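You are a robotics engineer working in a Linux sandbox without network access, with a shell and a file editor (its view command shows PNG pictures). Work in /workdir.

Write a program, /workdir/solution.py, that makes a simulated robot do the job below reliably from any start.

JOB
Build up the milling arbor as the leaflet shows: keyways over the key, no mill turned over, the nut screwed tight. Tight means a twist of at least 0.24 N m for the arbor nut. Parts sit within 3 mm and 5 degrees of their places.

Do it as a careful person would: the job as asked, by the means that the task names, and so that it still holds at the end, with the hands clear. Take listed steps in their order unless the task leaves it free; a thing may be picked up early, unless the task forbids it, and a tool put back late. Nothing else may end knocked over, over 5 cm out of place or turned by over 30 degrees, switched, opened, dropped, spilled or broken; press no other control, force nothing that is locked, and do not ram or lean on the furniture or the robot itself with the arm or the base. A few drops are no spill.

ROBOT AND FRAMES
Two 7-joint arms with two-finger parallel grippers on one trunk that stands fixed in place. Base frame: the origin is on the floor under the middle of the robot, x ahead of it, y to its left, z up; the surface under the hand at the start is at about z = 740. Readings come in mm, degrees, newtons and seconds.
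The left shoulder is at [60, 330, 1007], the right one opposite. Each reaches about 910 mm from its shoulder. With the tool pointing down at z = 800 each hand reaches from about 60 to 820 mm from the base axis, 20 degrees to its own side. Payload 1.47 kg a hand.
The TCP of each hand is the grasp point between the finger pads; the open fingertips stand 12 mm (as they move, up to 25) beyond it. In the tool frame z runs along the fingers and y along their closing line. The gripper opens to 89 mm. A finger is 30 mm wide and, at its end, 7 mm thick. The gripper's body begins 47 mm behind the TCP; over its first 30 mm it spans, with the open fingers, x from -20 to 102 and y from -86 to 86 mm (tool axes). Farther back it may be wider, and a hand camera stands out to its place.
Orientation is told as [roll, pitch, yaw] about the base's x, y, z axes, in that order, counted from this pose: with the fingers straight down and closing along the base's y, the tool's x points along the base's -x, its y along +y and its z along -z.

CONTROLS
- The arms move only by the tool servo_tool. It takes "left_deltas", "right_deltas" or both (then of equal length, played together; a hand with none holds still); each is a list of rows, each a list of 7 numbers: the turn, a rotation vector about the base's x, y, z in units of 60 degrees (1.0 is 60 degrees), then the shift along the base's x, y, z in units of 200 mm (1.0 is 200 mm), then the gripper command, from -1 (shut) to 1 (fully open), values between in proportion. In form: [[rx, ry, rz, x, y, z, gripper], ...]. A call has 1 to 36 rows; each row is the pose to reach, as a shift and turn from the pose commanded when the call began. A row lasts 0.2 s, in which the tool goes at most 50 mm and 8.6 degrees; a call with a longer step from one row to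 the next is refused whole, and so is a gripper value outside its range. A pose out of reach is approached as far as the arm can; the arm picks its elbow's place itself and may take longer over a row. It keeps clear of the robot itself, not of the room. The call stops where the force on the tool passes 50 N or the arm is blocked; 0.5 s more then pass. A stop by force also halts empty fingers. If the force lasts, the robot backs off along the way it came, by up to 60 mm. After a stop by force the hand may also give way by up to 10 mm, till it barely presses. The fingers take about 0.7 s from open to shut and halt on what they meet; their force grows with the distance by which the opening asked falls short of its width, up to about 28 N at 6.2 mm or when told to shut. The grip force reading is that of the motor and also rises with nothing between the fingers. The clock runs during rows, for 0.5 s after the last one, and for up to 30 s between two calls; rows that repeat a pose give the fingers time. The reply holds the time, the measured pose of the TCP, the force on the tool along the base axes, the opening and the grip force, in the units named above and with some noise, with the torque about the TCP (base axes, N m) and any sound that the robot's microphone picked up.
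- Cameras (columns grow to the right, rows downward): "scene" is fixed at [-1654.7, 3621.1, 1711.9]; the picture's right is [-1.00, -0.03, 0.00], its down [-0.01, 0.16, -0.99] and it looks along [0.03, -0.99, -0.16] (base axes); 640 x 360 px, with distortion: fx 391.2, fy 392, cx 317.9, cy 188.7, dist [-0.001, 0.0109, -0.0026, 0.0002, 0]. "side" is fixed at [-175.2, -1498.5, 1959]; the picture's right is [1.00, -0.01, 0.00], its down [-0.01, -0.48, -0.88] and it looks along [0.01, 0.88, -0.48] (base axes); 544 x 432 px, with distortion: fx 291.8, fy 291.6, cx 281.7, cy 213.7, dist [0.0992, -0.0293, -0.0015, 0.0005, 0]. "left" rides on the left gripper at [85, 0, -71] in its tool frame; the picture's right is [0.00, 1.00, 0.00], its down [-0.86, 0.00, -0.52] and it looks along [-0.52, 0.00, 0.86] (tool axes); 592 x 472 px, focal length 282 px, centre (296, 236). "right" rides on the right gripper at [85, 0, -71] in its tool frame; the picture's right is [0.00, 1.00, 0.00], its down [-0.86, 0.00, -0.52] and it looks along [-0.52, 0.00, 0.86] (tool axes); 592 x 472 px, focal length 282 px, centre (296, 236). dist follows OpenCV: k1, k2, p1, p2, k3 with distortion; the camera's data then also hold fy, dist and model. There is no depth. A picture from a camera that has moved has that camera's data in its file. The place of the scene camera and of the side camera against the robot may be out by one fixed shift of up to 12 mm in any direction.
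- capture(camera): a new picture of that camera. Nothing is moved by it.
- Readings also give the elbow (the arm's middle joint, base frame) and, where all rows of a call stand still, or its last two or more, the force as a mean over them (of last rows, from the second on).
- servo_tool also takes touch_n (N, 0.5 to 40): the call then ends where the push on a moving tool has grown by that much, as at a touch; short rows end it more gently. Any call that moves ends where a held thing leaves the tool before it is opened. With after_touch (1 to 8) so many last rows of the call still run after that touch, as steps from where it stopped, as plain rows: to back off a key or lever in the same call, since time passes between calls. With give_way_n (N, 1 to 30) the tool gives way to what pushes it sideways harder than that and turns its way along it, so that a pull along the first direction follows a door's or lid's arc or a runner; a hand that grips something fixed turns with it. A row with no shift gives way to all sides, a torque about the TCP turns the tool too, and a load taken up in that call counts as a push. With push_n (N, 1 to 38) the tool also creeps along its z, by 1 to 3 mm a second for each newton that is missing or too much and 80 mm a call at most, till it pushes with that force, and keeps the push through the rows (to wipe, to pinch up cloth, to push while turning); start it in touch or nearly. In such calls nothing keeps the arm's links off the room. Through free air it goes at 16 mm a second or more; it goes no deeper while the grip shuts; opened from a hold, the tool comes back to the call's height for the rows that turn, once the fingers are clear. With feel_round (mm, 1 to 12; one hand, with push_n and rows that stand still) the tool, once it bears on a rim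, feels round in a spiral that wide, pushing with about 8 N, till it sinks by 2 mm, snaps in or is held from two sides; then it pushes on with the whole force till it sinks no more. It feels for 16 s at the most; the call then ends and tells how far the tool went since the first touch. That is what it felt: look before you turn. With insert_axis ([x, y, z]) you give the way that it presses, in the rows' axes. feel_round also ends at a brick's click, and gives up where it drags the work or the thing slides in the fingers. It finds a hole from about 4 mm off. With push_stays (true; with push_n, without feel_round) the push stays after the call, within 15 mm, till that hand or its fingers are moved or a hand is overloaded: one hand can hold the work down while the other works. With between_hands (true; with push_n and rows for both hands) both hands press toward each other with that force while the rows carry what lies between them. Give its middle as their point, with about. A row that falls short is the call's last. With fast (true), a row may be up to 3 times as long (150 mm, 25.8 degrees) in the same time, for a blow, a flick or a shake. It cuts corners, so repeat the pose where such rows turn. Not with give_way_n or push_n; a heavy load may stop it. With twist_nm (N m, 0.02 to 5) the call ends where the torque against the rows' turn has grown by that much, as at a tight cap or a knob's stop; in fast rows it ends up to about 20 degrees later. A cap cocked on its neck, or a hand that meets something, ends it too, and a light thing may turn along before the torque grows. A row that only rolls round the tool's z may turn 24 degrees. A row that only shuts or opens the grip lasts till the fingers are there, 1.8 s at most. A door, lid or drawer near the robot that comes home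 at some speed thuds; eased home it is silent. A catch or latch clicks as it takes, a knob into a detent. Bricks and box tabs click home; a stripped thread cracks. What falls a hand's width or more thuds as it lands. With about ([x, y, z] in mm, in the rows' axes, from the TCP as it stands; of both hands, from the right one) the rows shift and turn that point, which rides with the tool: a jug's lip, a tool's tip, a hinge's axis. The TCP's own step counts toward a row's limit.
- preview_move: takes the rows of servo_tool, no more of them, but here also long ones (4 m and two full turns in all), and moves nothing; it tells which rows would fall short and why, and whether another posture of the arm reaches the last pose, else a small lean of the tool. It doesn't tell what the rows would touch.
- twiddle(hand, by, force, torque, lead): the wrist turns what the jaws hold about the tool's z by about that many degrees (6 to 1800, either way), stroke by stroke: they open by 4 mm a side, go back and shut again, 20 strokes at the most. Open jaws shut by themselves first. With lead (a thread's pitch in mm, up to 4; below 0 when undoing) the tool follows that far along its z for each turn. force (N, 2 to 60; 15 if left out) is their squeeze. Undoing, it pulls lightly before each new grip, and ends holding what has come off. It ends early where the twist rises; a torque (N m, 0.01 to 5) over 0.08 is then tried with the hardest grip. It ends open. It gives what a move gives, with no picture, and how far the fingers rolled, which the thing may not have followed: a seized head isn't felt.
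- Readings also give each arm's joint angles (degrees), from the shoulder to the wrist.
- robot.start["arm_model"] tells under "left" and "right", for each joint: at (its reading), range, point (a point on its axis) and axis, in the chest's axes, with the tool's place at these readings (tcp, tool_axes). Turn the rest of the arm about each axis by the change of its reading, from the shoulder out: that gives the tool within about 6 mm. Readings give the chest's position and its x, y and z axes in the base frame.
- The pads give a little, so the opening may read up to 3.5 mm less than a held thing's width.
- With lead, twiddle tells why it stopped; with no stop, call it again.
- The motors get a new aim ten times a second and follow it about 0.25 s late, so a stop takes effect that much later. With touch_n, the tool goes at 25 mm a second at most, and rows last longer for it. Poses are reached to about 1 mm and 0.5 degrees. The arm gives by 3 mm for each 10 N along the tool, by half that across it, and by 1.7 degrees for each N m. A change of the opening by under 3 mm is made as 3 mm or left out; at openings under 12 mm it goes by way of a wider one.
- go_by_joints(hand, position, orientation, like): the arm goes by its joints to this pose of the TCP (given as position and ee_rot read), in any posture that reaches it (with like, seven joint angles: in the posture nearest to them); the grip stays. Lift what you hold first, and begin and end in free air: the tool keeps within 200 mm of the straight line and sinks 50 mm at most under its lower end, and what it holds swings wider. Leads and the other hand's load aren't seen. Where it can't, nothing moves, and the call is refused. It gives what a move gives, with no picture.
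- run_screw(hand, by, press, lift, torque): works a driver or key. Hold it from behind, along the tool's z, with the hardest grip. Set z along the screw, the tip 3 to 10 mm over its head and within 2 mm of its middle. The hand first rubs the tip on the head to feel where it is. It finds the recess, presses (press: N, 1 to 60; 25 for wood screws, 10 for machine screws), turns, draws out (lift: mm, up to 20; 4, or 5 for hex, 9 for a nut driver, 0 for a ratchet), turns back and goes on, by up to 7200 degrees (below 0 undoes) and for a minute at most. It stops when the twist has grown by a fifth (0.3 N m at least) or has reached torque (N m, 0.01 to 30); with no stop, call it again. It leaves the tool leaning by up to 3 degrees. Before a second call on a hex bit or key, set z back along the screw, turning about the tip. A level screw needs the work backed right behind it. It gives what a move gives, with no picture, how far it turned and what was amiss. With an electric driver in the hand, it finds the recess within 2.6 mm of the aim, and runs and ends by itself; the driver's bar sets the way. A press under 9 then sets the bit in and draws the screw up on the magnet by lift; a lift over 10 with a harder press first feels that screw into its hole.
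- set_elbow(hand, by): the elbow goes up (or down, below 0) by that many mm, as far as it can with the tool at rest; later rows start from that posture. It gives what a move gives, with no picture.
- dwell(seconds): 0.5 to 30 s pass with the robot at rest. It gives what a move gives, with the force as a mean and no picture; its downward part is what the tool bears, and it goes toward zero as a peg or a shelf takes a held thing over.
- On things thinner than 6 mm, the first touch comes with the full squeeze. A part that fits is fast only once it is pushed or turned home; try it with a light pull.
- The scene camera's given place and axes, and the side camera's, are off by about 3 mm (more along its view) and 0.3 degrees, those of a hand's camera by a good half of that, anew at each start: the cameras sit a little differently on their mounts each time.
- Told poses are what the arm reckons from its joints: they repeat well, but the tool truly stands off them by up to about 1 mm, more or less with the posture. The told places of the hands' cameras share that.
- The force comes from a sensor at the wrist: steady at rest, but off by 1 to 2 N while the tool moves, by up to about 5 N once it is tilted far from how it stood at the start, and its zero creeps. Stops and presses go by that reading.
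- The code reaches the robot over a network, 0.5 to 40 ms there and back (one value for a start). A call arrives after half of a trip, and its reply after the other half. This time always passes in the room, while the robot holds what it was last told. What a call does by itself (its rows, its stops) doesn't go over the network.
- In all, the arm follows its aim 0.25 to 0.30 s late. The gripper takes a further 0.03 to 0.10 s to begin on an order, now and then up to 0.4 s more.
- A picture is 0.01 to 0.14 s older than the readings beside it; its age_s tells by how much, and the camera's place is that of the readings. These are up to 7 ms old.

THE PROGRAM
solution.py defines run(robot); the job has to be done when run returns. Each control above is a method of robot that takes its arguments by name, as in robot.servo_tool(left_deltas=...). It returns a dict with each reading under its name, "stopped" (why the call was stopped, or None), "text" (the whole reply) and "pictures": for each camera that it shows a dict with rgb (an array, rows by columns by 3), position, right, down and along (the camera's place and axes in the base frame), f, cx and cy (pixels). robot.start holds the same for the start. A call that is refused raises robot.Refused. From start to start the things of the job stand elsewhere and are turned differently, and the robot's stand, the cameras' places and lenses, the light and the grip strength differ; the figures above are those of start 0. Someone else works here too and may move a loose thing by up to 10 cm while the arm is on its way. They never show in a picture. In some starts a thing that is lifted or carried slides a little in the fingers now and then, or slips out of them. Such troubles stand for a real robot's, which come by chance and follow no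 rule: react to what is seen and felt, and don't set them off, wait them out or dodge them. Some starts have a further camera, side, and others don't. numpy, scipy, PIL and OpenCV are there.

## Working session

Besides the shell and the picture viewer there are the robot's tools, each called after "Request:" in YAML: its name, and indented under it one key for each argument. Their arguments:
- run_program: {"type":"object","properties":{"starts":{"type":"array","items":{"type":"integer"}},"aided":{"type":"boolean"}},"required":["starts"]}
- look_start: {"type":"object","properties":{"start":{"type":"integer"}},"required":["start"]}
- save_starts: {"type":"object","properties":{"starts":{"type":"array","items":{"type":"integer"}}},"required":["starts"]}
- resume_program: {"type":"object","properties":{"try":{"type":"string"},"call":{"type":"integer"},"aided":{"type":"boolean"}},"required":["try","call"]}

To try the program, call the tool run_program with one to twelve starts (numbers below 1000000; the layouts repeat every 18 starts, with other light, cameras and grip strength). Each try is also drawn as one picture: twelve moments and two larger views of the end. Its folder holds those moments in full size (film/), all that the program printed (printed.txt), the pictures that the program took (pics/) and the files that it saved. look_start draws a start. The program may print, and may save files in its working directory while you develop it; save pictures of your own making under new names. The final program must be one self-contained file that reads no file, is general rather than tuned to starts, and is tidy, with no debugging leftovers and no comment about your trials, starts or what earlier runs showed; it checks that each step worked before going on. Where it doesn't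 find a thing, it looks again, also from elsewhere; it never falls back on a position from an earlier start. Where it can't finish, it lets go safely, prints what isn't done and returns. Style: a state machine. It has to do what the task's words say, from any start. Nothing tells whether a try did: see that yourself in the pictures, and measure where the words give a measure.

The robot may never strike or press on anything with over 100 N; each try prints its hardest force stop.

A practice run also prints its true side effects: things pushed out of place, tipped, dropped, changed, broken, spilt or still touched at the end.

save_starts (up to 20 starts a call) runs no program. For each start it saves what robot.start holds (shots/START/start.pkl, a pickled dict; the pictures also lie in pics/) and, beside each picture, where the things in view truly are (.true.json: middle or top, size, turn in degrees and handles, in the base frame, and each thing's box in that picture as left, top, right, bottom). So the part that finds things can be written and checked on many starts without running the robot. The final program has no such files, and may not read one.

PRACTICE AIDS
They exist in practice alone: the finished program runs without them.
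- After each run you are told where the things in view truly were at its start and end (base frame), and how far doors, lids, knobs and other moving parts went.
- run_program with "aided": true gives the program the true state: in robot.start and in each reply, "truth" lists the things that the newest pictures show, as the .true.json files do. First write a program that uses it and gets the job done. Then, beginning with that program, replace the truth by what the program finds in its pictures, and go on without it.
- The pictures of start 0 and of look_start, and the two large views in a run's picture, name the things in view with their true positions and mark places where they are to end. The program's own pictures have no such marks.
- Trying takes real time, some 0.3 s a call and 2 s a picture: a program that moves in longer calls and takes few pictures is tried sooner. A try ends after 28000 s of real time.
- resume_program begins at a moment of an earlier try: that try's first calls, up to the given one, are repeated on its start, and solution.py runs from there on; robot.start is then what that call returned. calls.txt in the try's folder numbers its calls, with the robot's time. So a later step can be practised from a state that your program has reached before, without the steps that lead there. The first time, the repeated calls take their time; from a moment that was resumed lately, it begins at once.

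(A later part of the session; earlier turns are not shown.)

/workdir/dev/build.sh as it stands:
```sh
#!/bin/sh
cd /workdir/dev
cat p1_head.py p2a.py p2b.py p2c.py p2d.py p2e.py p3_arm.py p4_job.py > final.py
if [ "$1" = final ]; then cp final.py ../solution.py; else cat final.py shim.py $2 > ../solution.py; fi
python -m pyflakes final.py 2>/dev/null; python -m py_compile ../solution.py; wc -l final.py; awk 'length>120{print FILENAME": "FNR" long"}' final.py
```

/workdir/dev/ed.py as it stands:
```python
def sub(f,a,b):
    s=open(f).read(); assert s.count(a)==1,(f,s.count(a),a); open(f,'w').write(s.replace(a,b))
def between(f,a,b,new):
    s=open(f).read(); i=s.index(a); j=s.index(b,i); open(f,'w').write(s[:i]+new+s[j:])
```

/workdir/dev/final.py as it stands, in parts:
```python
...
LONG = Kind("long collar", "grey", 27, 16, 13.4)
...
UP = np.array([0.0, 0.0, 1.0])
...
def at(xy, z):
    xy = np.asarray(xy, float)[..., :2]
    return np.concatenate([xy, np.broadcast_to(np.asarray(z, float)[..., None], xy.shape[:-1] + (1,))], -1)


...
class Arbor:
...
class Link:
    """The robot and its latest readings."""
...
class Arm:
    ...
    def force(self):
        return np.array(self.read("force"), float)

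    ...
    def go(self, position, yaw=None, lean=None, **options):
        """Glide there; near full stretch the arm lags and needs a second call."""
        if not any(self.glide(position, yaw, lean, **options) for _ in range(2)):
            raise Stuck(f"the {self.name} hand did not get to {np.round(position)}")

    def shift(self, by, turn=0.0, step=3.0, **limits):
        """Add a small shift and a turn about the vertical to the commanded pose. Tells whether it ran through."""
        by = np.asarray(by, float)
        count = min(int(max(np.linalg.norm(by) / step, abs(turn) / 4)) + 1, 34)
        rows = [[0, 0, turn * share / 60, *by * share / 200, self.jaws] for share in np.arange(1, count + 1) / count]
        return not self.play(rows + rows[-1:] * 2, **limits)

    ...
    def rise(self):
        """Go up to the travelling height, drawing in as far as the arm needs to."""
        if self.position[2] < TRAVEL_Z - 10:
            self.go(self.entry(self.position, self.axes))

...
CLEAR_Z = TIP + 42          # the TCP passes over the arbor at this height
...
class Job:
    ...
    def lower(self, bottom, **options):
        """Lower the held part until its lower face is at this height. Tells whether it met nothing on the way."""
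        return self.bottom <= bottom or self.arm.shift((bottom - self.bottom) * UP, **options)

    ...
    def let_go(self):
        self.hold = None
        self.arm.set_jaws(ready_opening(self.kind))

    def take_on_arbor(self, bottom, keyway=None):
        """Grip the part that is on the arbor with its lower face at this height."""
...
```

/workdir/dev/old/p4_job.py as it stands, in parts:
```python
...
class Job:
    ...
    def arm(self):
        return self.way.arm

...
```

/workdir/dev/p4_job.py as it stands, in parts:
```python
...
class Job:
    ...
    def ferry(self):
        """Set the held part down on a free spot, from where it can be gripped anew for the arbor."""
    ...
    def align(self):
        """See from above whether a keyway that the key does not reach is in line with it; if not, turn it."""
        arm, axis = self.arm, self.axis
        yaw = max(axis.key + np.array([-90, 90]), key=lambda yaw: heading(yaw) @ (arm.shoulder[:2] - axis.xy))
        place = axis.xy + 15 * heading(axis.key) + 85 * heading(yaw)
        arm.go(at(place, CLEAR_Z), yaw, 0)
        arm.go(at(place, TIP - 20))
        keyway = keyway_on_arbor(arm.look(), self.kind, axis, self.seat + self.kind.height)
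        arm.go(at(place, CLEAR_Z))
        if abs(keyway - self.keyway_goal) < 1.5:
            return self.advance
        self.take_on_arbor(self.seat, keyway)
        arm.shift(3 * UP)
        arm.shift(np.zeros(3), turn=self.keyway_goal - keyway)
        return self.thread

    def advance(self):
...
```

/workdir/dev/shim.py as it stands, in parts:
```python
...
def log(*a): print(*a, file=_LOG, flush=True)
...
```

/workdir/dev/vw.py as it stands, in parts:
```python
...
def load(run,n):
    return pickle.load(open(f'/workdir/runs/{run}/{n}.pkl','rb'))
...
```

```bash
cd /workdir/dev; for s in 74 75; do grep -n "keyway_on_arbor\|gap_on_arbor\|twidd\|find_face \(grasp\|carry\) running" ../runs/031_start$s/log.txt | tail -22 | sed 's/ q \[[^]]*\]//' | cut -c1-330; echo; done
```

```text
360:= gap_on_arbor check slab mill 0.5 TRUE ([590.0, 0.0, 831.0], 'kw', -180.0, 'tilt', 0)
401:= gap_on_arbor check short collar -4.0 TRUE ([590.0, 0.0, 845.0], 'kw', 178.0, 'tilt', 0)
546:= gap_on_arbor check side mill 0.5 TRUE ([590.0, 0.0, 855.0], 'kw', 178.0, 'tilt', 0)
585:= gap_on_arbor check long collar 0.5 TRUE ([590.0, 0.0, 868.0], 'kw', -180.0, 'tilt', 0)
799:= gap_on_arbor check angle mill 1.25 TRUE ([590.0, 0.0, 881.0], 'kw', -180.0, 'tilt', 0)
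912:= gap_on_arbor check short collar 0.5 TRUE ([590.0, 0.0, 891.0], 'kw', 1.0, 'tilt', 180)
917:= keyway_on_arbor align short collar 180.49 TRUE ([590.0, 0.0, 891.0], 'kw', 1.0, 'tilt', 180)
931:= gap_on_arbor check short collar -0.25 TRUE ([590.0, 0.0, 891.0], 'kw', 2.0, 'tilt', 180)
936:= keyway_on_arbor align short collar 181.24 TRUE ([590.0, 0.0, 891.0], 'kw', 2.0, 'tilt', 180)
954:= find_face grasp running bush [ 544.26 -409.89] sc 0.995 kw -114.8 pl 1.21  off [-0.47  0.21] TRUE ([545.0, -410.0, 751.0], 'kw', -113.0, 'tilt', 0)
1027:= find_face grasp running bush [539.15 172.68] sc 0.990 kw -85.8 pl 1.00  off [-0.58  0.18] TRUE ([541.0, 173.0, 751.0], 'kw', 94.0, 'tilt', 180)
1034:= find_face carry running bush [589.91   1.5 ] sc 0.976 kw -176.8 pl 0.84  off [0.28 0.35] TRUE ([590.0, 0.0, 965.0], 'kw', 2.0, 'tilt', 180)
1047:= gap_on_arbor check running bush 0.5 TRUE ([590.0, 0.0, 907.0], 'kw', 2.0, 'tilt', 180)
1052:= keyway_on_arbor align running bush 181.99 TRUE ([590.0, 0.0, 907.0], 'kw', 2.0, 'tilt', 180)
1487:= gap_on_arbor check long collar -0.25 TRUE ([590.0, 0.0, 926.0], 'kw', -178.0, 'tilt', 0)
1492:= keyway_on_arbor align long collar 181.74 TRUE ([590.0, 0.0, 926.0], 'kw', -178.0, 'tilt', 0)
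1625:1156 2288.9 twidd l {'by': 540, 'force': 15, 'torque': 0.06, 'lead': 1.5} [589.8, 0.1, 965.0] [0.3, -0.2, 147.6] F [0.4, -0.4, -1.0] w 47.5 ['fingers rolled: 540.0', 'strokes: 5']
1627:1158 2346.4 twidd l {'by': 720, 'force': 15, 'torque': 0.06, 'lead': 1.5} [590.1, -0.0, 962.2] [0.0, -0.7, 148.3] F [0.8, -0.3, -0.7] w 47.5 ['fingers rolled: 720.0', 'strokes: 6']
1629:1160 2403.0 twidd l {'by': 720, 'force': 15, 'torque': 0.06, 'lead': 1.5} [589.4, 0.7, 959.2] [0.8, 0.1, 147.8] F [0.7, -0.3, -0.5] w 47.5 ['fingers rolled: 720.0', 'strokes: 6']
1631:1162 2416.3 twidd l {'by': 720, 'force': 15, 'torque': 0.06, 'lead': 1.5} [590.2, -0.4, 959.4] [0.0, 0.1, 135.8] F [0.6, -0.4, -0.7] w 47.5 ['fingers rolled: 2.0', 'strokes: 2', 'stopped: the twist at the wrist rose to the torque asked for']
1634:1164 2433.5 twidd l {'by': 70, 'force': 60, 'torque': 0.3, 'lead': 1.5} [589.5, 0.3, 959.4] [-0.1, 0.1, 139.7] F [0.5, -0.4, -0.6] w 48.1 ['fingers rolled: 47.0', 'strokes: 2', 'stopped: the twist at the wrist rose to the torque asked for']
1641:= gap_on_arbor check arbor nut -4.0 TRUE ([590.0, 0.0, 941.0], 'kw', 173.0, 'tilt', 180)

605:= gap_on_arbor check side mill 0.5 TRUE ([590.0, -50.0, 855.0], 'kw', -179.0, 'tilt', 0)
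649:= gap_on_arbor check long collar -0.25 TRUE ([590.0, -50.0, 868.0], 'kw', -180.0, 'tilt', 0)
804:= gap_on_arbor check angle mill 0.5 TRUE ([590.0, -50.0, 881.0], 'kw', -179.0, 'tilt', 0)
950:= gap_on_arbor check short collar -0.25 TRUE ([590.0, -50.0, 891.0], 'kw', -177.0, 'tilt', 0)
955:= keyway_on_arbor align short collar 182.62 TRUE ([590.0, -50.0, 891.0], 'kw', -177.0, 'tilt', 0)
973:= find_face grasp running bush [ 610.55 -227.53] sc 0.995 kw 70.0 pl 1.21  off [-0.13  0.17] TRUE ([611.0, -227.0, 751.0], 'kw', 70.0, 'tilt', 0)
1044:= find_face grasp running bush [611.2  141.24] sc 0.979 kw -89.4 pl 1.00  off [ 0.81 -0.83] TRUE ([611.0, 142.0, 751.0], 'kw', 91.0, 'tilt', 180)
1051:= find_face carry running bush [590.32 -49.56] sc 0.982 kw -175.9 pl 1.03  off [-0.03  0.07] TRUE ([591.0, -50.0, 966.0], 'kw', 4.0, 'tilt', 179)
1064:= gap_on_arbor check running bush 0.5 TRUE ([590.0, -50.0, 907.0], 'kw', 4.0, 'tilt', 180)
1069:= keyway_on_arbor align running bush 182.87 TRUE ([590.0, -50.0, 907.0], 'kw', 4.0, 'tilt', 180)
1176:= gap_on_arbor check long collar -0.25 TRUE ([590.0, -50.0, 926.0], 'kw', 0.0, 'tilt', 180)
1181:= keyway_on_arbor align long collar 179.87 TRUE ([590.0, -50.0, 926.0], 'kw', 0.0, 'tilt', 180)
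1195:= gap_on_arbor check long collar -0.25 TRUE ([590.0, -50.0, 926.0], 'kw', -33.0, 'tilt', 180)
1200:= keyway_on_arbor align long collar 146.62 TRUE ([590.0, -50.0, 926.0], 'kw', -33.0, 'tilt', 180)
1215:= gap_on_arbor check long collar 0.5 TRUE ([590.0, -50.0, 926.0], 'kw', 2.0, 'tilt', 180)
1220:= keyway_on_arbor align long collar 181.87 TRUE ([590.0, -50.0, 926.0], 'kw', 2.0, 'tilt', 180)
1319:919 1757.7 twidd l {'by': 540, 'force': 15, 'torque': 0.06, 'lead': 1.5} [590.2, -50.3, 964.6] [0.4, 0.0, 144.8] F [0.4, 0.2, -0.3] w 47.5 ['fingers rolled: 540.0', 'strokes: 5']
1321:921 1813.0 twidd l {'by': 720, 'force': 15, 'torque': 0.06, 'lead': 1.5} [590.5, -49.8, 963.3] [0.6, -0.1, 144.1] F [0.4, -0.1, -0.4] w 48.1 ['fingers rolled: 720.0', 'strokes: 6']
1323:923 1870.0 twidd l {'by': 720, 'force': 15, 'torque': 0.06, 'lead': 1.5} [589.9, -49.5, 960.2] [0.5, 0.3, 144.4] F [0.4, -0.2, -0.5] w 48.1 ['fingers rolled: 720.0', 'strokes: 7']
1325:925 1883.3 twidd l {'by': 720, 'force': 15, 'torque': 0.06, 'lead': 1.5} [590.6, -50.1, 960.5] [0.1, 0.2, 136.3] F [0.4, 0.1, -0.1] w 48.1 ['fingers rolled: 1.0', 'strokes: 2', 'stopped: the twist at the wrist rose to the torque asked for']
1328:927 1899.2 twidd l {'by': 70, 'force': 60, 'torque': 0.3, 'lead': 1.5} [590.2, -49.9, 959.4] [0.3, 0.0, 133.1] F [0.4, -0.2, -0.3] w 48.1 ['fingers rolled: 40.0', 'strokes: 2', 'stopped: the twist at the wrist rose to the torque asked for']
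1335:= gap_on_arbor check arbor nut 0.5 TRUE ([590.0, -50.0, 941.0], 'kw', -74.0, 'tilt', 0)
```

```bash
cd /workdir/dev; sed -n 1160,1222p ../runs/031_start75/log.txt | cut -c1-250; cat > yawtrack.py <<'EOF'
import sys,pickle,numpy as np
R=pickle.load(open(f'/workdir/runs/{sys.argv[1]}/rec.pkl','rb')); last={}
for r in R:
    for t in r['truth'] or []:
        if t['centre'][2]>885 and t['centre'][2]<930 and r['axis'] is not None and np.linalg.norm(np.array(t['centre'][:2])-r['axis'])<4:
            k=t['name']; v=(t['yaw'],t['centre'][2])
            if last.get(k)!=v: print(r['n'],r['tag'],r['done'],k,v); last[k]=v
EOF
python yawtrack.py 031_start74; python yawtrack.py 031_start75
```

```text
= find_face carry long collar [590.   -50.24] sc 0.985 kw 179.1 pl 0.91  off [-0.39 -0.01] TRUE ([591.0, -50.0, 962.0], 'kw', 0.0, 'tilt', 180)
STATE find_tip 10 long collar ('bottom 954.1', array([-0.23, -0.  , 10.4 ]), '-9.1')
805 1498.3 servo l  [590.5, -50.3, 977.5] [-0.1, 0.1, -168.7] F [-0.2, -0.1, -0.4] w 26.8 q [30, 39, 8, 59, -5, 81, 49] 
806 1500.5 servo l {'touch_n': 4} [590.4, -50.5, 962.0] [-0.1, 0.1, -168.7] F [-0.3, 0.1, -0.6] w 26.8 q [30, 39, 8, 62, -5, 78, 49] 
STATE pass_shoulder 10 long collar ('bottom 935.6', array([-0.23,  0.  , 10.4 ]), '-9.1')
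807 1503.1 servo l {'touch_n': 11} [590.2, -50.0, 957.2] [-0.2, 0.1, -168.7] F [0.0, 0.1, -0.9] w 26.8 q [30, 39, 8, 63, -5, 77, 49] ['stopped in row 10 (left hand): TOUCH']
808 1504.2 servo l  [590.3, -50.1, 958.3] [-0.1, 0.1, -168.7] F [0.0, -0.2, -0.3] w 26.8 q [30, 39, 8, 63, -5, 77, 49] 
809 1506.4 servo l {'touch_n': 11} [590.2, -50.1, 949.1] [-0.1, 0.0, -168.7] F [-2.4, 0.6, -1.2] w 26.8 q [30, 39, 8, 64, -5, 76, 49] 
STATE thread 10 long collar ('bottom 922.7', array([-0.23,  0.  , 10.4 ]), '-9.1')
810 1508.0 servo l {'touch_n': 11} [590.4, -50.0, 944.3] [0.0, 0.2, -168.7] F [-2.8, 1.2, 3.6] w 26.8 q [30, 39, 8, 65, -5, 75, 49] 
811 1509.8 servo l  [590.4, -49.9, 944.3] [-0.1, 0.1, -168.7] F [-0.1, -0.2, 0.1] w 40.9 q [30, 39, 8, 65, -5, 75, 49] 
812 1511.1 servo l  [590.3, -49.6, 982.9] [-0.1, 0.1, -168.7] F [0.1, 0.2, -0.1] w 40.9 q [30, 39, 8, 58, -5, 82, 49] 
STATE check 10 long collar 
813 1515.9 servo l  [557.9, -50.0, 986.0] [0.1, 0.1, 36.2] F [-0.1, 0.0, -0.3] w 88.7 q [15, 36, 34, 69, -19, 80, -96] 
814 1517.8 servo l  [550.6, -49.4, 987.1] [0.1, 0.1, -0.6] F [-0.2, -0.1, -0.2] w 88.7 q [11, 36, 40, 71, -22, 80, -130] 
815 capture left 181
= gap_on_arbor check long collar -0.25 TRUE ([590.0, -50.0, 926.0], 'kw', 0.0, 'tilt', 180)
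STATE align 10 long collar 
816 1521.5 servo l  [574.7, 35.0, 985.9] [0.0, 0.1, 90.5] F [0.1, -0.2, -0.2] w 88.7 q [10, 25, 25, 82, -10, 74, -53] 
817 1522.8 servo l  [574.9, 34.8, 925.1] [0.0, 0.1, 90.5] F [-0.2, -0.2, -0.1] w 88.7 q [10, 27, 24, 89, -12, 65, -52] 
818 capture left 182
= keyway_on_arbor align long collar 179.87 TRUE ([590.0, -50.0, 926.0], 'kw', 0.0, 'tilt', 180)
819 1524.2 servo l  [574.3, 34.6, 987.5] [0.0, 0.1, 90.5] F [-0.2, 0.1, -0.2] w 88.7 q [10, 25, 25, 82, -10, 74, -53] 
820 1526.8 servo l  [590.6, -49.9, 985.6] [0.0, -0.2, 144.2] F [-0.1, -0.1, -0.3] w 41.2 q [27, 40, 15, 57, -10, 83, 4] 
821 1530.6 servo l {'touch_n': 6} [590.4, -50.1, 946.1] [0.0, -0.2, 144.1] F [-0.1, 0.1, 0.0] w 41.2 q [26, 40, 15, 64, -10, 76, 4] 
822 1532.0 servo l  [590.5, -50.0, 946.2] [0.0, -0.2, 144.1] F [-0.1, 0.2, 0.4] w 26.8 q [26, 40, 15, 64, -10, 76, 4] 
823 1533.3 servo l  [590.3, -49.9, 948.9] [0.0, -0.2, 144.1] F [0.0, 0.0, -0.8] w 26.8 q [26, 40, 15, 64, -10, 77, 4] 
824 1534.5 servo l  [590.3, -49.9, 948.7] [0.0, -0.2, 146.8] F [-0.4, 0.2, -0.8] w 26.8 q [26, 40, 15, 64, -9, 77, 7] 
STATE thread 10 long collar ('bottom 920.5', array([ 0. ,  0. , 12.2]), '35.8')
825 1536.0 servo l {'touch_n': 11} [590.3, -49.8, 946.0] [0.0, -0.1, 146.8] F [-1.6, 1.4, 5.1] w 26.8 q [26, 40, 15, 64, -9, 76, 7] 
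826 1537.8 servo l  [590.5, -50.1, 945.9] [0.0, -0.3, 146.8] F [0.1, 0.2, -0.2] w 40.9 q [26, 40, 15, 64, -9, 77, 7] 
827 1539.2 servo l  [590.3, -50.0, 983.2] [0.0, -0.3, 146.8] F [-0.1, -0.1, -0.1] w 40.9 q [27, 40, 15, 57, -9, 83, 6] 
STATE check 10 long collar 
828 1544.2 servo l  [550.4, -49.8, 986.8] [-0.1, 0.0, -0.6] F [-0.2, 0.2, -0.3] w 88.7 q [11, 35, 40, 71, -22, 80, -130] 
829 capture left 183
= gap_on_arbor check long collar -0.25 TRUE ([590.0, -50.0, 926.0], 'kw', -33.0, 'tilt', 180)
STATE align 10 long collar 
830 1547.8 servo l  [575.0, 35.2, 986.7] [0.0, 0.1, 90.3] F [-0.2, 0.0, -0.1] w 88.7 q [10, 25, 24, 82, -10, 74, -53] 
831 1549.1 servo l  [574.3, 35.1, 924.1] [0.0, 0.1, 90.3] F [-0.2, -0.3, -0.1] w 88.7 q [10, 27, 24, 89, -11, 65, -52] 
832 capture left 184
= keyway_on_arbor align long collar 146.62 TRUE ([590.0, -50.0, 926.0], 'kw', -33.0, 'tilt', 180)
833 1550.5 servo l  [574.7, 34.2, 987.1] [-0.1, 0.1, 90.2] F [-0.2, 0.0, -0.2] w 88.7 q [11, 25, 24, 82, -10, 74, -53] 
834 1553.1 servo l  [590.1, -49.8, 986.8] [0.3, 0.0, 144.6] F [0.0, 0.1, -0.2] w 41.2 q [26, 40, 15, 57, -9, 83, 4] 
835 1556.9 servo l {'touch_n': 6} [590.3, -49.8, 945.3] [0.3, 0.0, 144.5] F [-0.2, -0.1, -0.1] w 41.2 q [26, 39, 15, 65, -9, 76, 4] 
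836 1558.2 servo l  [590.3, -49.8, 945.3] [0.3, 0.0, 144.5] F [0.2, 0.2, 0.3] w 26.8 q [26, 39, 15, 65, -9, 76, 4] 
837 1559.6 servo l  [590.3, -49.8, 948.2] [0.3, 0.0, 144.5] F [0.2, 0.3, -0.5] w 26.8 q [26, 39, 15, 64, -9, 76, 4] 
838 1562.4 servo l  [590.6, -49.6, 948.3] [0.3, 0.0, -179.9] F [-0.2, 0.1, -0.4] w 26.8 q [29, 39, 9, 65, -5, 76, 38] 
STATE thread 10 long collar ('bottom 921.0', array([ 0. ,  0. , 11.3]), '2.1')
839 1563.9 servo l {'touch_n': 11} [591.0, -49.8, 945.3] [0.3, 0.1, -179.9] F [-2.1, 0.9, 4.8] w 26.8 q [29, 39, 9, 65, -5, 75, 38] 
840 1565.7 servo l  [591.0, -49.8, 945.4] [0.3, 0.0, -179.9] F [0.0, -0.3, -0.2] w 40.9 q [29, 39, 9, 65, -5, 75, 38] 
841 1567.1 servo l  [590.3, -50.0, 982.5] [-0.2, 0.1, -179.9] F [0.4, -0.1, -0.5] w 40.9 q [30, 39, 9, 58, -6, 82, 38] 
STATE check 10 long collar 
842 1572.0 servo l  [554.5, -49.3, 986.3] [-0.1, -0.1, 21.2] F [-0.1, -0.1, -0.1] w 88.7 q [14, 35, 35, 71, -20, 79, -110] 
843 1573.6 servo l  [551.4, -49.5, 986.5] [0.0, -0.1, -0.7] F [-0.2, 0.0, 0.0] w 88.7 q [11, 35, 39, 71, -22, 80, -131] 
844 capture left 185
= gap_on_arbor check long collar 0.5 TRUE ([590.0, -50.0, 926.0], 'kw', 2.0, 'tilt', 180)
STATE align 10 long collar 
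845 1577.2 servo l  [574.1, 34.5, 987.0] [0.1, 0.2, 90.5] F [0.0, -0.3, -0.1] w 88.7 q [11, 25, 24, 82, -10, 74, -53] 
846 1578.6 servo l  [574.8, 35.3, 924.5] [0.1, 0.2, 90.4] F [-0.2, 0.0, 0.2] w 88.7 q [11, 27, 23, 89, -11, 65, -52] 
847 capture left 186
= keyway_on_arbor align long collar 181.87 TRUE ([590.0, -50.0, 926.0], 'kw', 2.0, 'tilt', 180)
848 1580.0 servo l  [574.3, 35.2, 987.0] [0.1, 0.2, 90.4] F [0.2, 0.1, -0.2] w 88.7 q [11, 25, 24, 82, -10, 74, -53] 
STATE advance 10 long collar 
617 check 8 short collar (91.0, 891.0)
631 check 8 short collar (92.0, 891.0)
715 check 9 running bush (92.0, 907.0)
780 survey 10 running bush (89.0, 907.0)
862 survey 10 running bush (86.0, 907.0)
877 survey 10 short collar (94.0, 891.0)
1057 check 10 long collar (-88.0, 926.0)
1169 check 11 long collar (-90.0, 926.0)
1169 check 11 running bush (85.0, 907.0)
660 check 8 short collar (-87.0, 891.0)
742 check 9 running bush (94.0, 907.0)
815 check 10 long collar (90.0, 926.0)
829 check 10 long collar (57.0, 926.0)
829 check 10 short collar (-89.0, 891.0)
829 check 10 running bush (75.0, 907.0)
844 check 10 long collar (92.0, 926.0)
932 check 11 long collar (91.0, 926.0)
932 check 11 short collar (-90.0, 891.0)
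932 check 11 running bush (74.0, 907.0)
```

```bash
cd /workdir/dev; cat > st4.py <<'EOF'
import re,glob,sys,numpy as np,pickle
def wrap(a): return (a+180)%360-180
for f in sorted(sum([glob.glob(f'/workdir/runs/{p}*/log.txt') for p in sys.argv[1:]],[])):
    out=[]
    for l in open(f):
        m=re.match(r"= keyway_on_arbor align (\w+) \w+ ([\d.-]+) TRUE.*'kw', ([\d.-]+), 'tilt', (\d+)",l)
        if m: out.append('%s %.1f/%d'%(m[1][0],wrap(float(m[2])-180),wrap(2*float(m[3]))/2))
    R=pickle.load(open(f.replace('log.txt','rec.pkl'),'rb')); r=R[-1]
    end=['%s %d'%(t['name'][0],wrap(2*(t['yaw']+90))/2) for t in sorted(r['truth'] or [],key=lambda t:t['centre'][2]) if 888<t['centre'][2]<930] if r['done']==11 else ''
    if out: print(f.split('/')[3],' | '.join(out),' END',end)
EOF
python st4.py 016 017 018 019 02 03
```

```text
016_start40 s -5.7/-5 | s -0.2/-1 | r -1.2/-2 | l -0.7/-1  END ['s -2', 'r -4', 'l -3']
016_start41 s 0.8/0 | r 1.0/1 | l -1.5/-1 | l 0.8/1  END ['s 0', 'r 0', 'l -1']
016_start44 s 0.2/0 | r 0.2/1 | l 1.0/1  END ['s -1', 'r 0', 'l 0']
016_start45 s -0.2/0 | r 2.8/2 | l 1.3/1  END ['s -1', 'r 1', 'l 0']
016_start46 s 0.6/1 | r -1.6/-1 | r 0.6/1 | l 10.1/9 | l 0.4/0  END ['s -6', 'r -7', 'l -9']
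016_start47 s 2.3/2 | r 1.8/2 | l -0.5/0  END ['s 0', 'r 0', 'l -2']
020_start51 s 2.3/2 | r 1.3/1 | l 1.3/1  END ['s 1', 'r -1', 'l -1']
020_start52 s 3.6/3 | r 1.6/2 | r 3.6/4 | l 3.8/4  END ['s 2', 'r 2', 'l 2']
020_start53 s 1.0/1 | s 2.8/2 | r 1.8/3 | l 0.8/1 | l 3.3/3  END ['r 0', 'l 2']
020_start54 s 2.8/3 | r 3.3/3 | l 3.3/3  END ['s 3', 'r 3', 'l 3']
020_start55 s 2.0/2 | r 1.0/1 | l 1.3/2  END ['s 1', 'r 0', 'l 0']
020_start56 s 3.9/4 | s 2.6/3 | r 2.1/3 | l 2.4/2  END ['s 2', 'r 1', 'l 1']
020_start57 s 7.3/7 | s 2.3/3 | r 0.6/1 | r 4.1/2 | r 0.1/1 | r 2.6/3  END 
020_start58 s 1.9/2 | r 3.2/3  END 
020_start59 s 1.5/2 | r 2.5/3 | l 1.2/2  END ['r 1', 'l 0']
020_start60 s -1.0/-1 | s 3.0/3 | r 2.0/2 | l 0.0/0 | l 1.5/2  END ['s 2', 'r 0', 'l 0']
020_start61 s 2.5/2 | r 1.3/2 | l 2.3/2  END ['r 0', 'l 0']
020_start62 s 3.3/2 | r 5.6/4 | r 2.8/1 | l 1.3/1  END ['s 0', 'r -1', 'l -2']
030_start71 s 3.4/4 | s 2.2/3 | r 3.4/3 | r 1.2/1  END 
030_start72 s 1.3/2 | r 2.3/2  END 
030_start73 s 0.8/0 | r 1.2/2  END 
031_start74 s 0.5/1 | s 1.2/2 | r 2.0/2 | l 1.7/2  END ['r -5', 'l 0']
031_start75 s 2.6/3 | r 2.9/4 | l -0.1/0 | l -33.4/-33 | l 1.9/2  END ['s 0', 'r -16', 'l 1']
031_start76 s 0.1/0 | s 1.8/2 | r 2.8/2 | l 2.1/2  END ['s 2', 'r 2', 'l 2']
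031_start77 s 2.0/2 | r 2.0/2 | l 3.0/3  END ['r 1', 'l 2']
```

```bash
cd /workdir/dev; sed -n '822,827p' ../runs/031_start75/calls.txt; cat > exp2.py <<'EOF'

def run(robot):
    job = Job.__new__(Job)
    job.link = Link(robot); arm = job.arm = Arm(job.link, 'left'); job.arms = [arm]
    arm.arbor_xy = np.array([590.35, -49.9]); job.arbor = Arbor(arm.arbor_xy, 180.0); job.done = 10; arm.jaws = -1.0
    def yaws():
        T = robot.capture(camera='left')['truth']
        return [(t['name'][0], t['yaw']) for t in sorted(T, key=lambda t: t['centre'][2]) if 888 < t['centre'][2] < 930 and abs(t['centre'][0] - 590) < 4]
    print(arm.position, arm.force, yaws())
    job.let_go(); print('released', yaws()); arm.go(at(arm.position, CLEAR_Z)); print('up', yaws())
    rng = np.random.default_rng(0)
    for n in range(24):
        ease = n % 2
        job.take_on_arbor(job.seat, 180); arm.shift(3 * UP); turn = rng.uniform(-3, 3); arm.shift(np.zeros(3), turn=turn)
        job.lower(job.seat - 4, touch_n=11); f = arm.force
        if ease: job.ease(0.3 * max(arm.force[2], 0) + 0.3)
        g = arm.force; a = yaws()
        job.let_go(); b = yaws(); arm.go(at(arm.position, CLEAR_Z))
        print(ease, f, g, a, b, yaws())
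EOF
cat final.py exp2.py > ../solution.py
```

```text
822 1532.0 s servo_tool
823 1533.3 s servo_tool
824 1534.5 s servo_tool
825 1536.0 s servo_tool
826 1537.8 s servo_tool
827 1539.2 s servo_tool
```

Request:
resume_program:
  try: "031_start75"
  call: 825
  aided: true

```text
start 75: the program ran to its end; ended at 1875 s after 281 calls; force stops 0; side effects: none; picture: runs/032_start75/film.png
truly, at the start (base frame, mm): long collar middle [455.0, -117.0, 748.0], turned 117.0 degrees; side mill middle [768.0, -408.0, 745.0], turned 84.0 degrees; short collar middle [738.0, 166.0, 744.0], turned -20.0 degrees; slab mill middle [591.0, -330.0, 750.0], turned 48.0 degrees; short collar middle [544.0, 223.0, 744.0], turned -20.0 degrees; side mill middle [431.0, -366.0, 745.0], turned 50.0 degrees; long collar middle [544.0, 292.0, 748.0], turned 110.0 degrees; angle mill middle [487.0, -238.0, 745.0], turned 92.0 degrees; short collar middle [708.0, -60.0, 744.0], turned 151.0 degrees; running bush middle [611.0, -227.0, 751.0], turned 160.0 degrees; long collar middle [452.0, 91.0, 748.0], turned -94.0 degrees; arbor nut middle [671.0, 303.0, 747.0], turned -65.0 degrees
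truly, at the end (base frame, mm): side mill middle [590.0, -50.0, 855.0], turned -90.0 degrees; slab mill middle [590.0, -50.0, 831.0], turned -90.0 degrees; side mill middle [590.0, -50.0, 807.0], turned -89.0 degrees; long collar middle [590.0, -50.0, 926.0], turned 56.0 degrees; angle mill middle [590.0, -50.0, 881.0], turned -91.0 degrees; running bush middle [590.0, -50.0, 907.0], turned 75.0 degrees; arbor nut middle [671.0, 303.0, 747.0], turned -65.0 degrees; leaflet middle [878.0, -66.0, 873.0], turned -92.0 degrees
89.0), ('r', 75.0), ('l', 57.0)] [('s', -89.0), ('r', 75.0), ('l', 57.0)] [('s', -89.0), ('r', 75.0), ('l', 57.0)]
1 [-1.3  1.   4.9] [-0.9  0.4  2.5] [('s', -89.0), ('r', 75.0), ('l', 60.0)] [('s', -89.0), ('r', 75.0), ('l', 60.0)] [('s', -89.0), ('r', 75.0), ('l', 60.0)]
0 [-1.6  1.3  4.8] [-1.6  1.3  4.8] [('s', -89.0), ('r', 75.0), ('l', 62.0)] [('s', -89.0), ('r', 75.0), ('l', 62.0)] [('s', -89.0), ('r', 75.0), ('l', 62.0)]
1 [-1.1  0.8  3.2] [ 0.9 -0.1  2.3] [('s', -89.0), ('r', 75.0), ('l', 59.0)] [('s', -89.0), ('r', 75.0), ('l', 59.0)] [('s', -89.0), ('r', 75.0), ('l', 59.0)]
0 [-1.8  1.4  4.7] [-1.8  1.4  4.7] [('s', -89.0), ('r', 75.0), ('l', 61.0)] [('s', -89.0), ('r', 75.0), ('l', 61.0)] [('s', -89.0), ('r', 75.0), ('l', 61.0)]
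1 [-0.9  0.8  3.7] [-0.3  0.6  2.5] [('s', -89.0), ('r', 75.0), ('l', 59.0)] [('s', -89.0), ('r', 75.0), ('l', 59.0)] [('s', -89.0), ('r', 75.0), ('l', 59.0)]
0 [-1.5  1.2  5.2] [-1.5  1.2  5.2] [('s', -89.0), ('r', 75.0), ('l', 60.0)] [('s', -89.0), ('r', 75.0), ('l', 60.0)] [('s', -89.0), ('r', 75.0), ('l', 60.0)]
1 [-1.5  1.5  5.1] [ 1.3 -0.3  2.8] [('s', -89.0), ('r', 75.0), ('l', 58.0)] [('s', -89.0), ('r', 75.0), ('l', 58.0)] [('s', -89.0), ('r', 75.0), ('l', 58.0)]
0 [-1.7  1.4  5.3] [-1.7  1.4  5.3] [('s', -89.0), ('r', 75.0), ('l', 60.0)] [('s', -89.0), ('r', 75.0), ('l', 60.0)] [('s', -89.0), ('r', 75.0), ('l', 60.0)]
1 [-1.6  1.2  5.2] [ 1.1 -1.7  2.7] [('s', -89.0), ('r', 75.0), ('l', 60.0)] [('s', -89.0), ('r', 75.0), ('l', 60.0)] [('s', -89.0), ('r', 75.0), ('l', 60.0)]
0 [-0.1  0.5  3.9] [-0.1  0.5  3.9] [('s', -89.0), ('r', 75.0), ('l', 59.0)] [('s', -89.0), ('r', 75.0), ('l', 59.0)] [('s', -89.0), ('r', 75.0), ('l', 59.0)]
1 [-0.5  1.3  4.9] [-0.2  1.   2.4] [('s', -89.0), ('r', 75.0), ('l', 59.0)] [('s', -89.0), ('r', 75.0), ('l', 58.0)] [('s', -89.0), ('r', 75.0), ('l', 58.0)]
0 [-1.   0.7  3.7] [-1.   0.7  3.7] [('s', -89.0), ('r', 75.0), ('l', 56.0)] [('s', -89.0), ('r', 75.0), ('l', 56.0)] [('s', -89.0), ('r', 75.0), ('l', 56.0)]
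1 [-1.3  1.3  5.2] [ 1.  -0.1  2.8] [('s', -89.0), ('r', 75.0), ('l', 54.0)] [('s', -89.0), ('r', 75.0), ('l', 54.0)] [('s', -89.0), ('r', 75.0), ('l', 54.0)]
0 [-1.1  1.1  5.1] [-1.1  1.1  5.1] [('s', -89.0), ('r', 75.0), ('l', 55.0)] [('s', -89.0), ('r', 75.0), ('l', 55.0)] [('s', -89.0), ('r', 75.0), ('l', 55.0)]
1 [-0.8  0.4  3.7] [-0.1  0.4  2.8] [('s', -89.0), ('r', 75.0), ('l', 56.0)] [('s', -89.0), ('r', 75.0), ('l', 56.0)] [('s', -89.0), ('r', 75.0), ('l', 56.0)]
```

```bash
cd /workdir/dev; head -12 ../runs/032_start75/printed.txt
```

```text
[590.6 -49.9 946. ] [-1.6  1.4  5.1] [('s', -87.0), ('r', 93.0), ('l', 93.0)]
released [('s', -89.0), ('r', 75.0), ('l', 57.0)]
up [('s', -89.0), ('r', 75.0), ('l', 57.0)]
0 [-1.9  1.1  5.2] [-1.9  1.1  5.2] [('s', -89.0), ('r', 75.0), ('l', 57.0)] [('s', -89.0), ('r', 75.0), ('l', 57.0)] [('s', -89.0), ('r', 75.0), ('l', 57.0)]
1 [-1.1  0.9  5. ] [-0.9  0.5  2.8] [('s', -89.0), ('r', 75.0), ('l', 56.0)] [('s', -89.0), ('r', 75.0), ('l', 56.0)] [('s', -89.0), ('r', 75.0), ('l', 56.0)]
0 [-0.8  0.5  3.8] [-0.8  0.5  3.8] [('s', -89.0), ('r', 75.0), ('l', 54.0)] [('s', -89.0), ('r', 75.0), ('l', 54.0)] [('s', -89.0), ('r', 75.0), ('l', 54.0)]
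1 [-0.9  0.5  4. ] [ 0.9 -0.5  2.8] [('s', -89.0), ('r', 75.0), ('l', 51.0)] [('s', -89.0), ('r', 75.0), ('l', 51.0)] [('s', -89.0), ('r', 75.0), ('l', 51.0)]
0 [0.1 0.3 4.2] [0.1 0.3 4.2] [('s', -89.0), ('r', 75.0), ('l', 52.0)] [('s', -89.0), ('r', 75.0), ('l', 52.0)] [('s', -89.0), ('r', 75.0), ('l', 52.0)]
1 [-1.2  0.7  4.9] [ 1.  -0.6  2.6] [('s', -89.0), ('r', 75.0), ('l', 55.0)] [('s', -89.0), ('r', 75.0), ('l', 55.0)] [('s', -89.0), ('r', 75.0), ('l', 55.0)]
0 [-1.1  0.8  4.9] [-1.1  0.8  4.9] [('s', -89.0), ('r', 75.0), ('l', 56.0)] [('s', -89.0), ('r', 75.0), ('l', 56.0)] [('s', -89.0), ('r', 75.0), ('l', 56.0)]
1 [-1.4  1.2  4.9] [-0.7  0.6  2.5] [('s', -89.0), ('r', 75.0), ('l', 57.0)] [('s', -89.0), ('r', 75.0), ('l', 57.0)] [('s', -89.0), ('r', 75.0), ('l', 57.0)]
0 [-0.7  0.3  4. ] [-0.7  0.3  4. ] [('s', -89.0), ('r', 75.0), ('l', 57.0)] [('s', -89.0), ('r', 75.0), ('l', 57.0)] [('s', -89.0), ('r', 75.0), ('l', 57.0)]
```

```bash
cd /workdir/dev; cat > exp3.py <<'EOF'

def run(robot):
    job = Job.__new__(Job)
    job.link = Link(robot); arm = job.arm = Arm(job.link, 'left'); job.arms = [arm]
    arm.arbor_xy = np.array([590.35, -49.9]); job.arbor = Arbor(arm.arbor_xy, 180.0); job.done = 10; arm.jaws = -1.0
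    def yaws():
        T = robot.capture(camera='left')['truth']
        return [(t['name'][0], t['yaw'], t['centre']) for t in sorted(T, key=lambda t: t['centre'][2]) if 888 < t['centre'][2] < 930 and abs(t['centre'][0] - 590) < 4]
    VARIANT
    print(arm.position, arm.force, yaws())
    job.let_go(); print('released', arm.position, arm.force, yaws())
EOF
sed 's/VARIANT/arm.shift(0.3 * UP)/' exp3.py | cat final.py - > ../solution.py
```

```text
(no output)
```

Request:
resume_program:
  try: "031_start75"
  call: 825
  aided: true

```text
start 75: the program ran to its end; ended at 1539 s after 4 calls; force stops 0; side effects: none; picture: runs/033_start75/film.png
truly, at the start (base frame, mm): long collar middle [455.0, -117.0, 748.0], turned 117.0 degrees; side mill middle [768.0, -408.0, 745.0], turned 84.0 degrees; short collar middle [738.0, 166.0, 744.0], turned -20.0 degrees; slab mill middle [591.0, -330.0, 750.0], turned 48.0 degrees; short collar middle [544.0, 223.0, 744.0], turned -20.0 degrees; side mill middle [431.0, -366.0, 745.0], turned 50.0 degrees; long collar middle [544.0, 292.0, 748.0], turned 110.0 degrees; angle mill middle [487.0, -238.0, 745.0], turned 92.0 degrees; short collar middle [708.0, -60.0, 744.0], turned 151.0 degrees; running bush middle [611.0, -227.0, 751.0], turned 160.0 degrees; long collar middle [452.0, 91.0, 748.0], turned -94.0 degrees; arbor nut middle [671.0, 303.0, 747.0], turned -65.0 degrees
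truly, at the end (base frame, mm): side mill middle [590.0, -50.0, 855.0], turned -90.0 degrees; slab mill middle [590.0, -50.0, 831.0], turned -90.0 degrees; side mill middle [590.0, -50.0, 807.0], turned -89.0 degrees; long collar middle [590.0, -50.0, 926.0], turned 56.0 degrees; angle mill middle [590.0, -50.0, 881.0], turned -91.0 degrees; short collar middle [590.0, -50.0, 891.0], turned -89.0 degrees; running bush middle [590.0, -50.0, 907.0], turned 75.0 degrees; arbor nut middle [671.0, 303.0, 747.0], turned -65.0 degrees; leaflet middle [878.0, -66.0, 873.0], turned -92.0 degrees
[590.4 -50.3 944.6] [-0.2  0.   3.2] [('s', -89.0, [590.0, -50.0, 891.0]), ('r', 75.0, [590.0, -50.0, 907.0]), ('l', 57.0, [590.0, -50.0, 926.0])]
released [590.6 -50.2 942.5] [ 0.  -0.1 -0.1] [('s', -89.0, [590.0, -50.0, 891.0]), ('r', 75.0, [590.0, -50.0, 907.0]), ('l', 56.0, [590.0, -50.0, 926.0])]
```

```bash
cd /workdir/dev; python - <<'EOF'
from ed import *
f='p4_job.py'
sub(f,'''        if abs(keyway - self.keyway_goal) < 1.5:
            return self.advance
        self.take_on_arbor(self.seat, keyway)
        arm.shift(3 * UP)
        arm.shift(np.zeros(3), turn=self.keyway_goal - keyway)
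        return self.thread
''','''        amiss = self.keyway_goal - keyway
        if abs(amiss) < 2:
            return self.advance
        self.take_on_arbor(self.seat, keyway)
        if abs(amiss) > 6 and self.kind is LONG:
            return self.step_back
        arm.shift(3 * UP)
        arm.shift(np.zeros(3), turn=amiss)
        return self.thread

    def step_back(self):
        """Take off a collar that has turned far, as it may have dragged the bush round, and look at that again."""
        self.arm.go(at(self.arm.position, CLEAR_Z), step=10)
        self.ferry()
        self.arm.rise()
        self.done -= 1
        return self.check
''')
EOF
cat > sb.py <<'EOF'

_align = Job.align; _ONCE = []
def align(self):
    if self.kind is LONG and not _ONCE:
        _ONCE.append(1); self.take_on_arbor(self.seat); self.arm.shift(-3 * UP, touch_n=8); self.arm.shift(np.zeros(3), turn=-25); self.let_go(); self.arm.go(at(self.arm.position, CLEAR_Z))
    return _align(self)
Job.align = align
EOF
./build.sh dev sb.py
```

```text
1514 final.py
```

Request:
run_program:
  starts: [78,79,80,81,82,83]
  aided: true

```text
start 78: the program ran to its end; ended at 1010 s after 445 calls; force stops 0; side effects: none; picture: runs/034_start78/film.png
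truly, at the start (base frame, mm): long collar middle [687.0, 107.0, 748.0], turned 86.0 degrees; side mill middle [680.0, -123.0, 745.0], turned 87.0 degrees; short collar middle [701.0, 258.0, 744.0], turned -55.0 degrees; slab mill middle [570.0, -133.0, 750.0], turned 100.0 degrees; short collar middle [657.0, 315.0, 744.0], turned -100.0 degrees; side mill middle [604.0, -1.0, 745.0], turned -5.0 degrees; long collar middle [594.0, 425.0, 748.0], turned 89.0 degrees; angle mill middle [566.0, 253.0, 745.0], turned 115.0 degrees; short collar middle [492.0, 491.0, 744.0], turned -123.0 degrees; running bush middle [379.0, -94.0, 751.0], turned 133.0 degrees; long collar middle [429.0, 274.0, 748.0], turned 139.0 degrees; arbor nut middle [437.0, 547.0, 747.0], turned 155.0 degrees
truly, at the end (base frame, mm): long collar middle [590.0, 150.0, 926.0], turned -90.0 degrees; side mill middle [590.0, 150.0, 855.0], turned -91.0 degrees; short collar middle [590.0, 150.0, 891.0], turned -93.0 degrees; slab mill middle [590.0, 150.0, 831.0], turned -92.0 degrees; side mill middle [590.0, 150.0, 807.0], turned -89.0 degrees; angle mill middle [590.0, 150.0, 881.0], turned -92.0 degrees; running bush middle [590.0, 150.0, 907.0], turned -92.0 degrees; arbor nut middle [590.0, 150.0, 941.0], turned -106.0 degrees; cover nut middle [570.0, -530.0, 747.0], turned 90.0 degrees; wear plate middle [560.0, -660.0, 759.0], turned -90.0 degrees; cover nut middle [640.0, -530.0, 747.0], turned 90.0 degrees; plate rest middle [560.0, -660.0, 748.0], turned -90.0 degrees
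long collar: the left hand lost its load
The arbor is built up and its nut is tight.

start 79: the program ran to its end; ended at 1384 s after 652 calls; force stops 0; side effects: none; picture: runs/034_start79/film.png
truly, at the start (base frame, mm): long collar middle [719.0, 228.0, 748.0], turned -154.0 degrees; side mill middle [769.0, 55.0, 745.0], turned 87.0 degrees; short collar middle [788.0, 439.0, 744.0], turned -121.0 degrees; slab mill middle [619.0, -218.0, 750.0], turned 153.0 degrees; short collar middle [567.0, 288.0, 744.0], turned 4.0 degrees; side mill middle [603.0, -23.0, 745.0], turned 108.0 degrees; long collar middle [600.0, 342.0, 748.0], turned 169.0 degrees; angle mill middle [501.0, -76.0, 745.0], turned 86.0 degrees; short collar middle [637.0, 259.0, 744.0], turned -1.0 degrees; running bush middle [759.0, -91.0, 751.0], turned 145.0 degrees; long collar middle [694.0, 298.0, 748.0], turned -138.0 degrees; arbor nut middle [679.0, 431.0, 747.0], turned -154.0 degrees
truly, at the end (base frame, mm): side mill middle [640.0, 100.0, 855.0], turned -92.0 degrees; short collar middle [640.0, 100.0, 891.0], turned -92.0 degrees; slab mill middle [640.0, 100.0, 831.0], turned -92.0 degrees; side mill middle [640.0, 100.0, 807.0], turned -87.0 degrees; long collar middle [640.0, 100.0, 926.0], turned -90.0 degrees; angle mill middle [640.0, 100.0, 881.0], turned -92.0 degrees; running bush middle [640.0, 100.0, 907.0], turned -90.0 degrees; arbor nut middle [640.0, 100.0, 941.0], turned -63.0 degrees; cover nut middle [620.0, -580.0, 747.0], turned 90.0 degrees
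long collar: it does not go down the arbor
short collar: the left hand lost its load
short collar: it has shifted in the fingers
running bush: the left hand lost its load
running bush: the left hand lost its load
running bush: the left hand lost its load
The arbor is built up and its nut is tight.

start 80: the program ran to its end; ended at 1206 s after 578 calls; force stops 0; side effects: none; picture: runs/034_start80/film.png
truly, at the start (base frame, mm): long collar middle [553.0, -49.0, 748.0], turned 132.0 degrees; side mill middle [617.0, -255.0, 745.0], turned 57.0 degrees; short collar middle [605.0, 199.0, 744.0], turned 38.0 degrees; slab mill middle [729.0, 30.0, 750.0], turned -88.0 degrees; short collar middle [520.0, 298.0, 744.0], turned 67.0 degrees; side mill middle [716.0, -91.0, 745.0], turned 101.0 degrees; long collar middle [653.0, -46.0, 748.0], turned -105.0 degrees; angle mill middle [500.0, 109.0, 745.0], turned -35.0 degrees; short collar middle [695.0, 153.0, 744.0], turned -137.0 degrees; running bush middle [564.0, -125.0, 751.0], turned -15.0 degrees; long collar middle [684.0, 240.0, 748.0], turned -116.0 degrees; arbor nut middle [565.0, 384.0, 747.0], turned 64.0 degrees
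truly, at the end (base frame, mm): long collar middle [590.0, 50.0, 926.0], turned -89.0 degrees; side mill middle [590.0, 50.0, 855.0], turned -89.0 degrees; slab mill middle [590.0, 50.0, 831.0], turned -93.0 degrees; short collar middle [590.0, 50.0, 891.0], turned -88.0 degrees; side mill middle [590.0, 50.0, 807.0], turned -91.0 degrees; angle mill middle [590.0, 50.0, 881.0], turned -91.0 degrees; running bush middle [590.0, 50.0, 907.0], turned 91.0 degrees; arbor nut middle [590.0, 50.0, 941.0], turned 156.0 degrees; cover nut middle [570.0, -630.0, 747.0], turned 90.0 degrees
long collar: the left hand lost its load
running bush: the left hand lost its load
running bush: the left hand lost its load
running bush: the left hand lost its load
running bush: the fingers have no room beside it
The arbor is built up and its nut is tight.

start 81: the program ran to its end; ended at 1025 s after 453 calls; force stops 0; side effects: none; picture: runs/034_start81/film.png
truly, at the start (base frame, mm): long collar middle [605.0, 176.0, 748.0], turned 138.0 degrees; side mill middle [457.0, -97.0, 745.0], turned -141.0 degrees; short collar middle [638.0, 394.0, 744.0], turned -154.0 degrees; slab mill middle [747.0, -144.0, 750.0], turned -96.0 degrees; short collar middle [505.0, 115.0, 744.0], turned 60.0 degrees; side mill middle [436.0, 65.0, 745.0], turned 114.0 degrees; long collar middle [465.0, 385.0, 748.0], turned 163.0 degrees; angle mill middle [610.0, -90.0, 745.0], turned -88.0 degrees; short collar middle [664.0, 217.0, 744.0], turned 57.0 degrees; running bush middle [520.0, -297.0, 751.0], turned 85.0 degrees; long collar middle [676.0, 100.0, 748.0], turned -147.0 degrees; arbor nut middle [594.0, 288.0, 747.0], turned -39.0 degrees
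truly, at the end (base frame, mm): side mill middle [590.0, 50.0, 855.0], turned -90.0 degrees; short collar middle [590.0, 50.0, 891.0], turned -90.0 degrees; slab mill middle [590.0, 50.0, 831.0], turned -90.0 degrees; side mill middle [590.0, 50.0, 807.0], turned -92.0 degrees; angle mill middle [590.0, 50.0, 881.0], turned -91.0 degrees; running bush middle [590.0, 50.0, 907.0], turned -89.0 degrees; long collar middle [590.0, 50.0, 926.0], turned -89.0 degrees; arbor nut middle [590.0, 50.0, 941.0], turned 52.0 degrees; cover nut middle [570.0, -630.0, 747.0], turned 90.0 degrees
side mill: the left hand lost its load
The arbor is built up and its nut is tight.

start 82: the program ran to its end; ended at 1076 s after 505 calls; force stops 0; side effects: none; picture: runs/034_start82/film.png
truly, at the start (base frame, mm): long collar middle [546.0, 414.0, 748.0], turned -55.0 degrees; side mill middle [664.0, 183.0, 745.0], turned 18.0 degrees; short collar middle [633.0, 328.0, 744.0], turned 70.0 degrees; slab mill middle [632.0, -271.0, 750.0], turned -13.0 degrees; short collar middle [541.0, 311.0, 744.0], turned -18.0 degrees; side mill middle [570.0, -116.0, 745.0], turned -67.0 degrees; long collar middle [639.0, 483.0, 748.0], turned -126.0 degrees; angle mill middle [653.0, -154.0, 745.0], turned -164.0 degrees; short collar middle [682.0, 110.0, 744.0], turned 119.0 degrees; running bush middle [770.0, -150.0, 751.0], turned 3.0 degrees; long collar middle [446.0, 237.0, 748.0], turned 47.0 degrees; arbor nut middle [554.0, 206.0, 747.0], turned 7.0 degrees
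truly, at the end (base frame, mm): side mill middle [590.0, 100.0, 855.0], turned -93.0 degrees; slab mill middle [590.0, 100.0, 831.0], turned -90.0 degrees; side mill middle [590.0, 100.0, 807.0], turned -90.0 degrees; long collar middle [590.0, 100.0, 926.0], turned -92.0 degrees; angle mill middle [590.0, 100.0, 881.0], turned -92.0 degrees; short collar middle [590.0, 100.0, 891.0], turned -92.0 degrees; running bush middle [590.0, 100.0, 907.0], turned -91.0 degrees; arbor nut middle [590.0, 100.0, 941.0], turned -59.0 degrees; cover nut middle [570.0, -580.0, 747.0], turned 90.0 degrees
arbor nut: the left hand lost its load
The arbor is built up and its nut is tight.

start 83: the program ran to its end; ended at 1230 s after 596 calls; force stops 0; side effects: none; picture: runs/034_start83/film.png
truly, at the start (base frame, mm): long collar middle [686.0, 9.0, 748.0], turned -53.0 degrees; side mill middle [766.0, -61.0, 745.0], turned -63.0 degrees; short collar middle [587.0, 460.0, 744.0], turned 24.0 degrees; slab mill middle [629.0, -174.0, 750.0], turned -69.0 degrees; short collar middle [692.0, 351.0, 744.0], turned 123.0 degrees; side mill middle [559.0, -304.0, 745.0], turned -26.0 degrees; long collar middle [562.0, 151.0, 748.0], turned -125.0 degrees; angle mill middle [613.0, -8.0, 745.0], turned -8.0 degrees; short collar middle [600.0, 297.0, 744.0], turned 107.0 degrees; running bush middle [405.0, -88.0, 751.0], turned 160.0 degrees; long collar middle [628.0, 230.0, 748.0], turned -139.0 degrees; arbor nut middle [597.0, 370.0, 747.0], turned -88.0 degrees
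truly, at the end (base frame, mm): long collar middle [640.0, 100.0, 868.0], turned -90.0 degrees; side mill middle [640.0, 100.0, 855.0], turned -91.0 degrees; short collar middle [640.0, 100.0, 891.0], turned -91.0 degrees; slab mill middle [640.0, 100.0, 831.0], turned -91.0 degrees; side mill middle [640.0, 100.0, 807.0], turned -90.0 degrees; long collar middle [640.0, 100.0, 926.0], turned -89.0 degrees; angle mill middle [640.0, 100.0, 881.0], turned -90.0 degrees; running bush middle [640.0, 100.0, 907.0], turned -91.0 degrees; long collar middle [640.0, 100.0, 794.0], turned -90.0 degrees; arbor nut middle [640.0, 100.0, 941.0], turned 5.0 degrees; cover nut middle [620.0, -580.0, 747.0], turned 90.0 degrees
short collar: it is not where it was seen
short collar: the left hand lost its load
side mill: the right hand lost its load
angle mill: the left hand lost its load
running bush: the left hand lost its load
The arbor is built up and its nut is tight.
```

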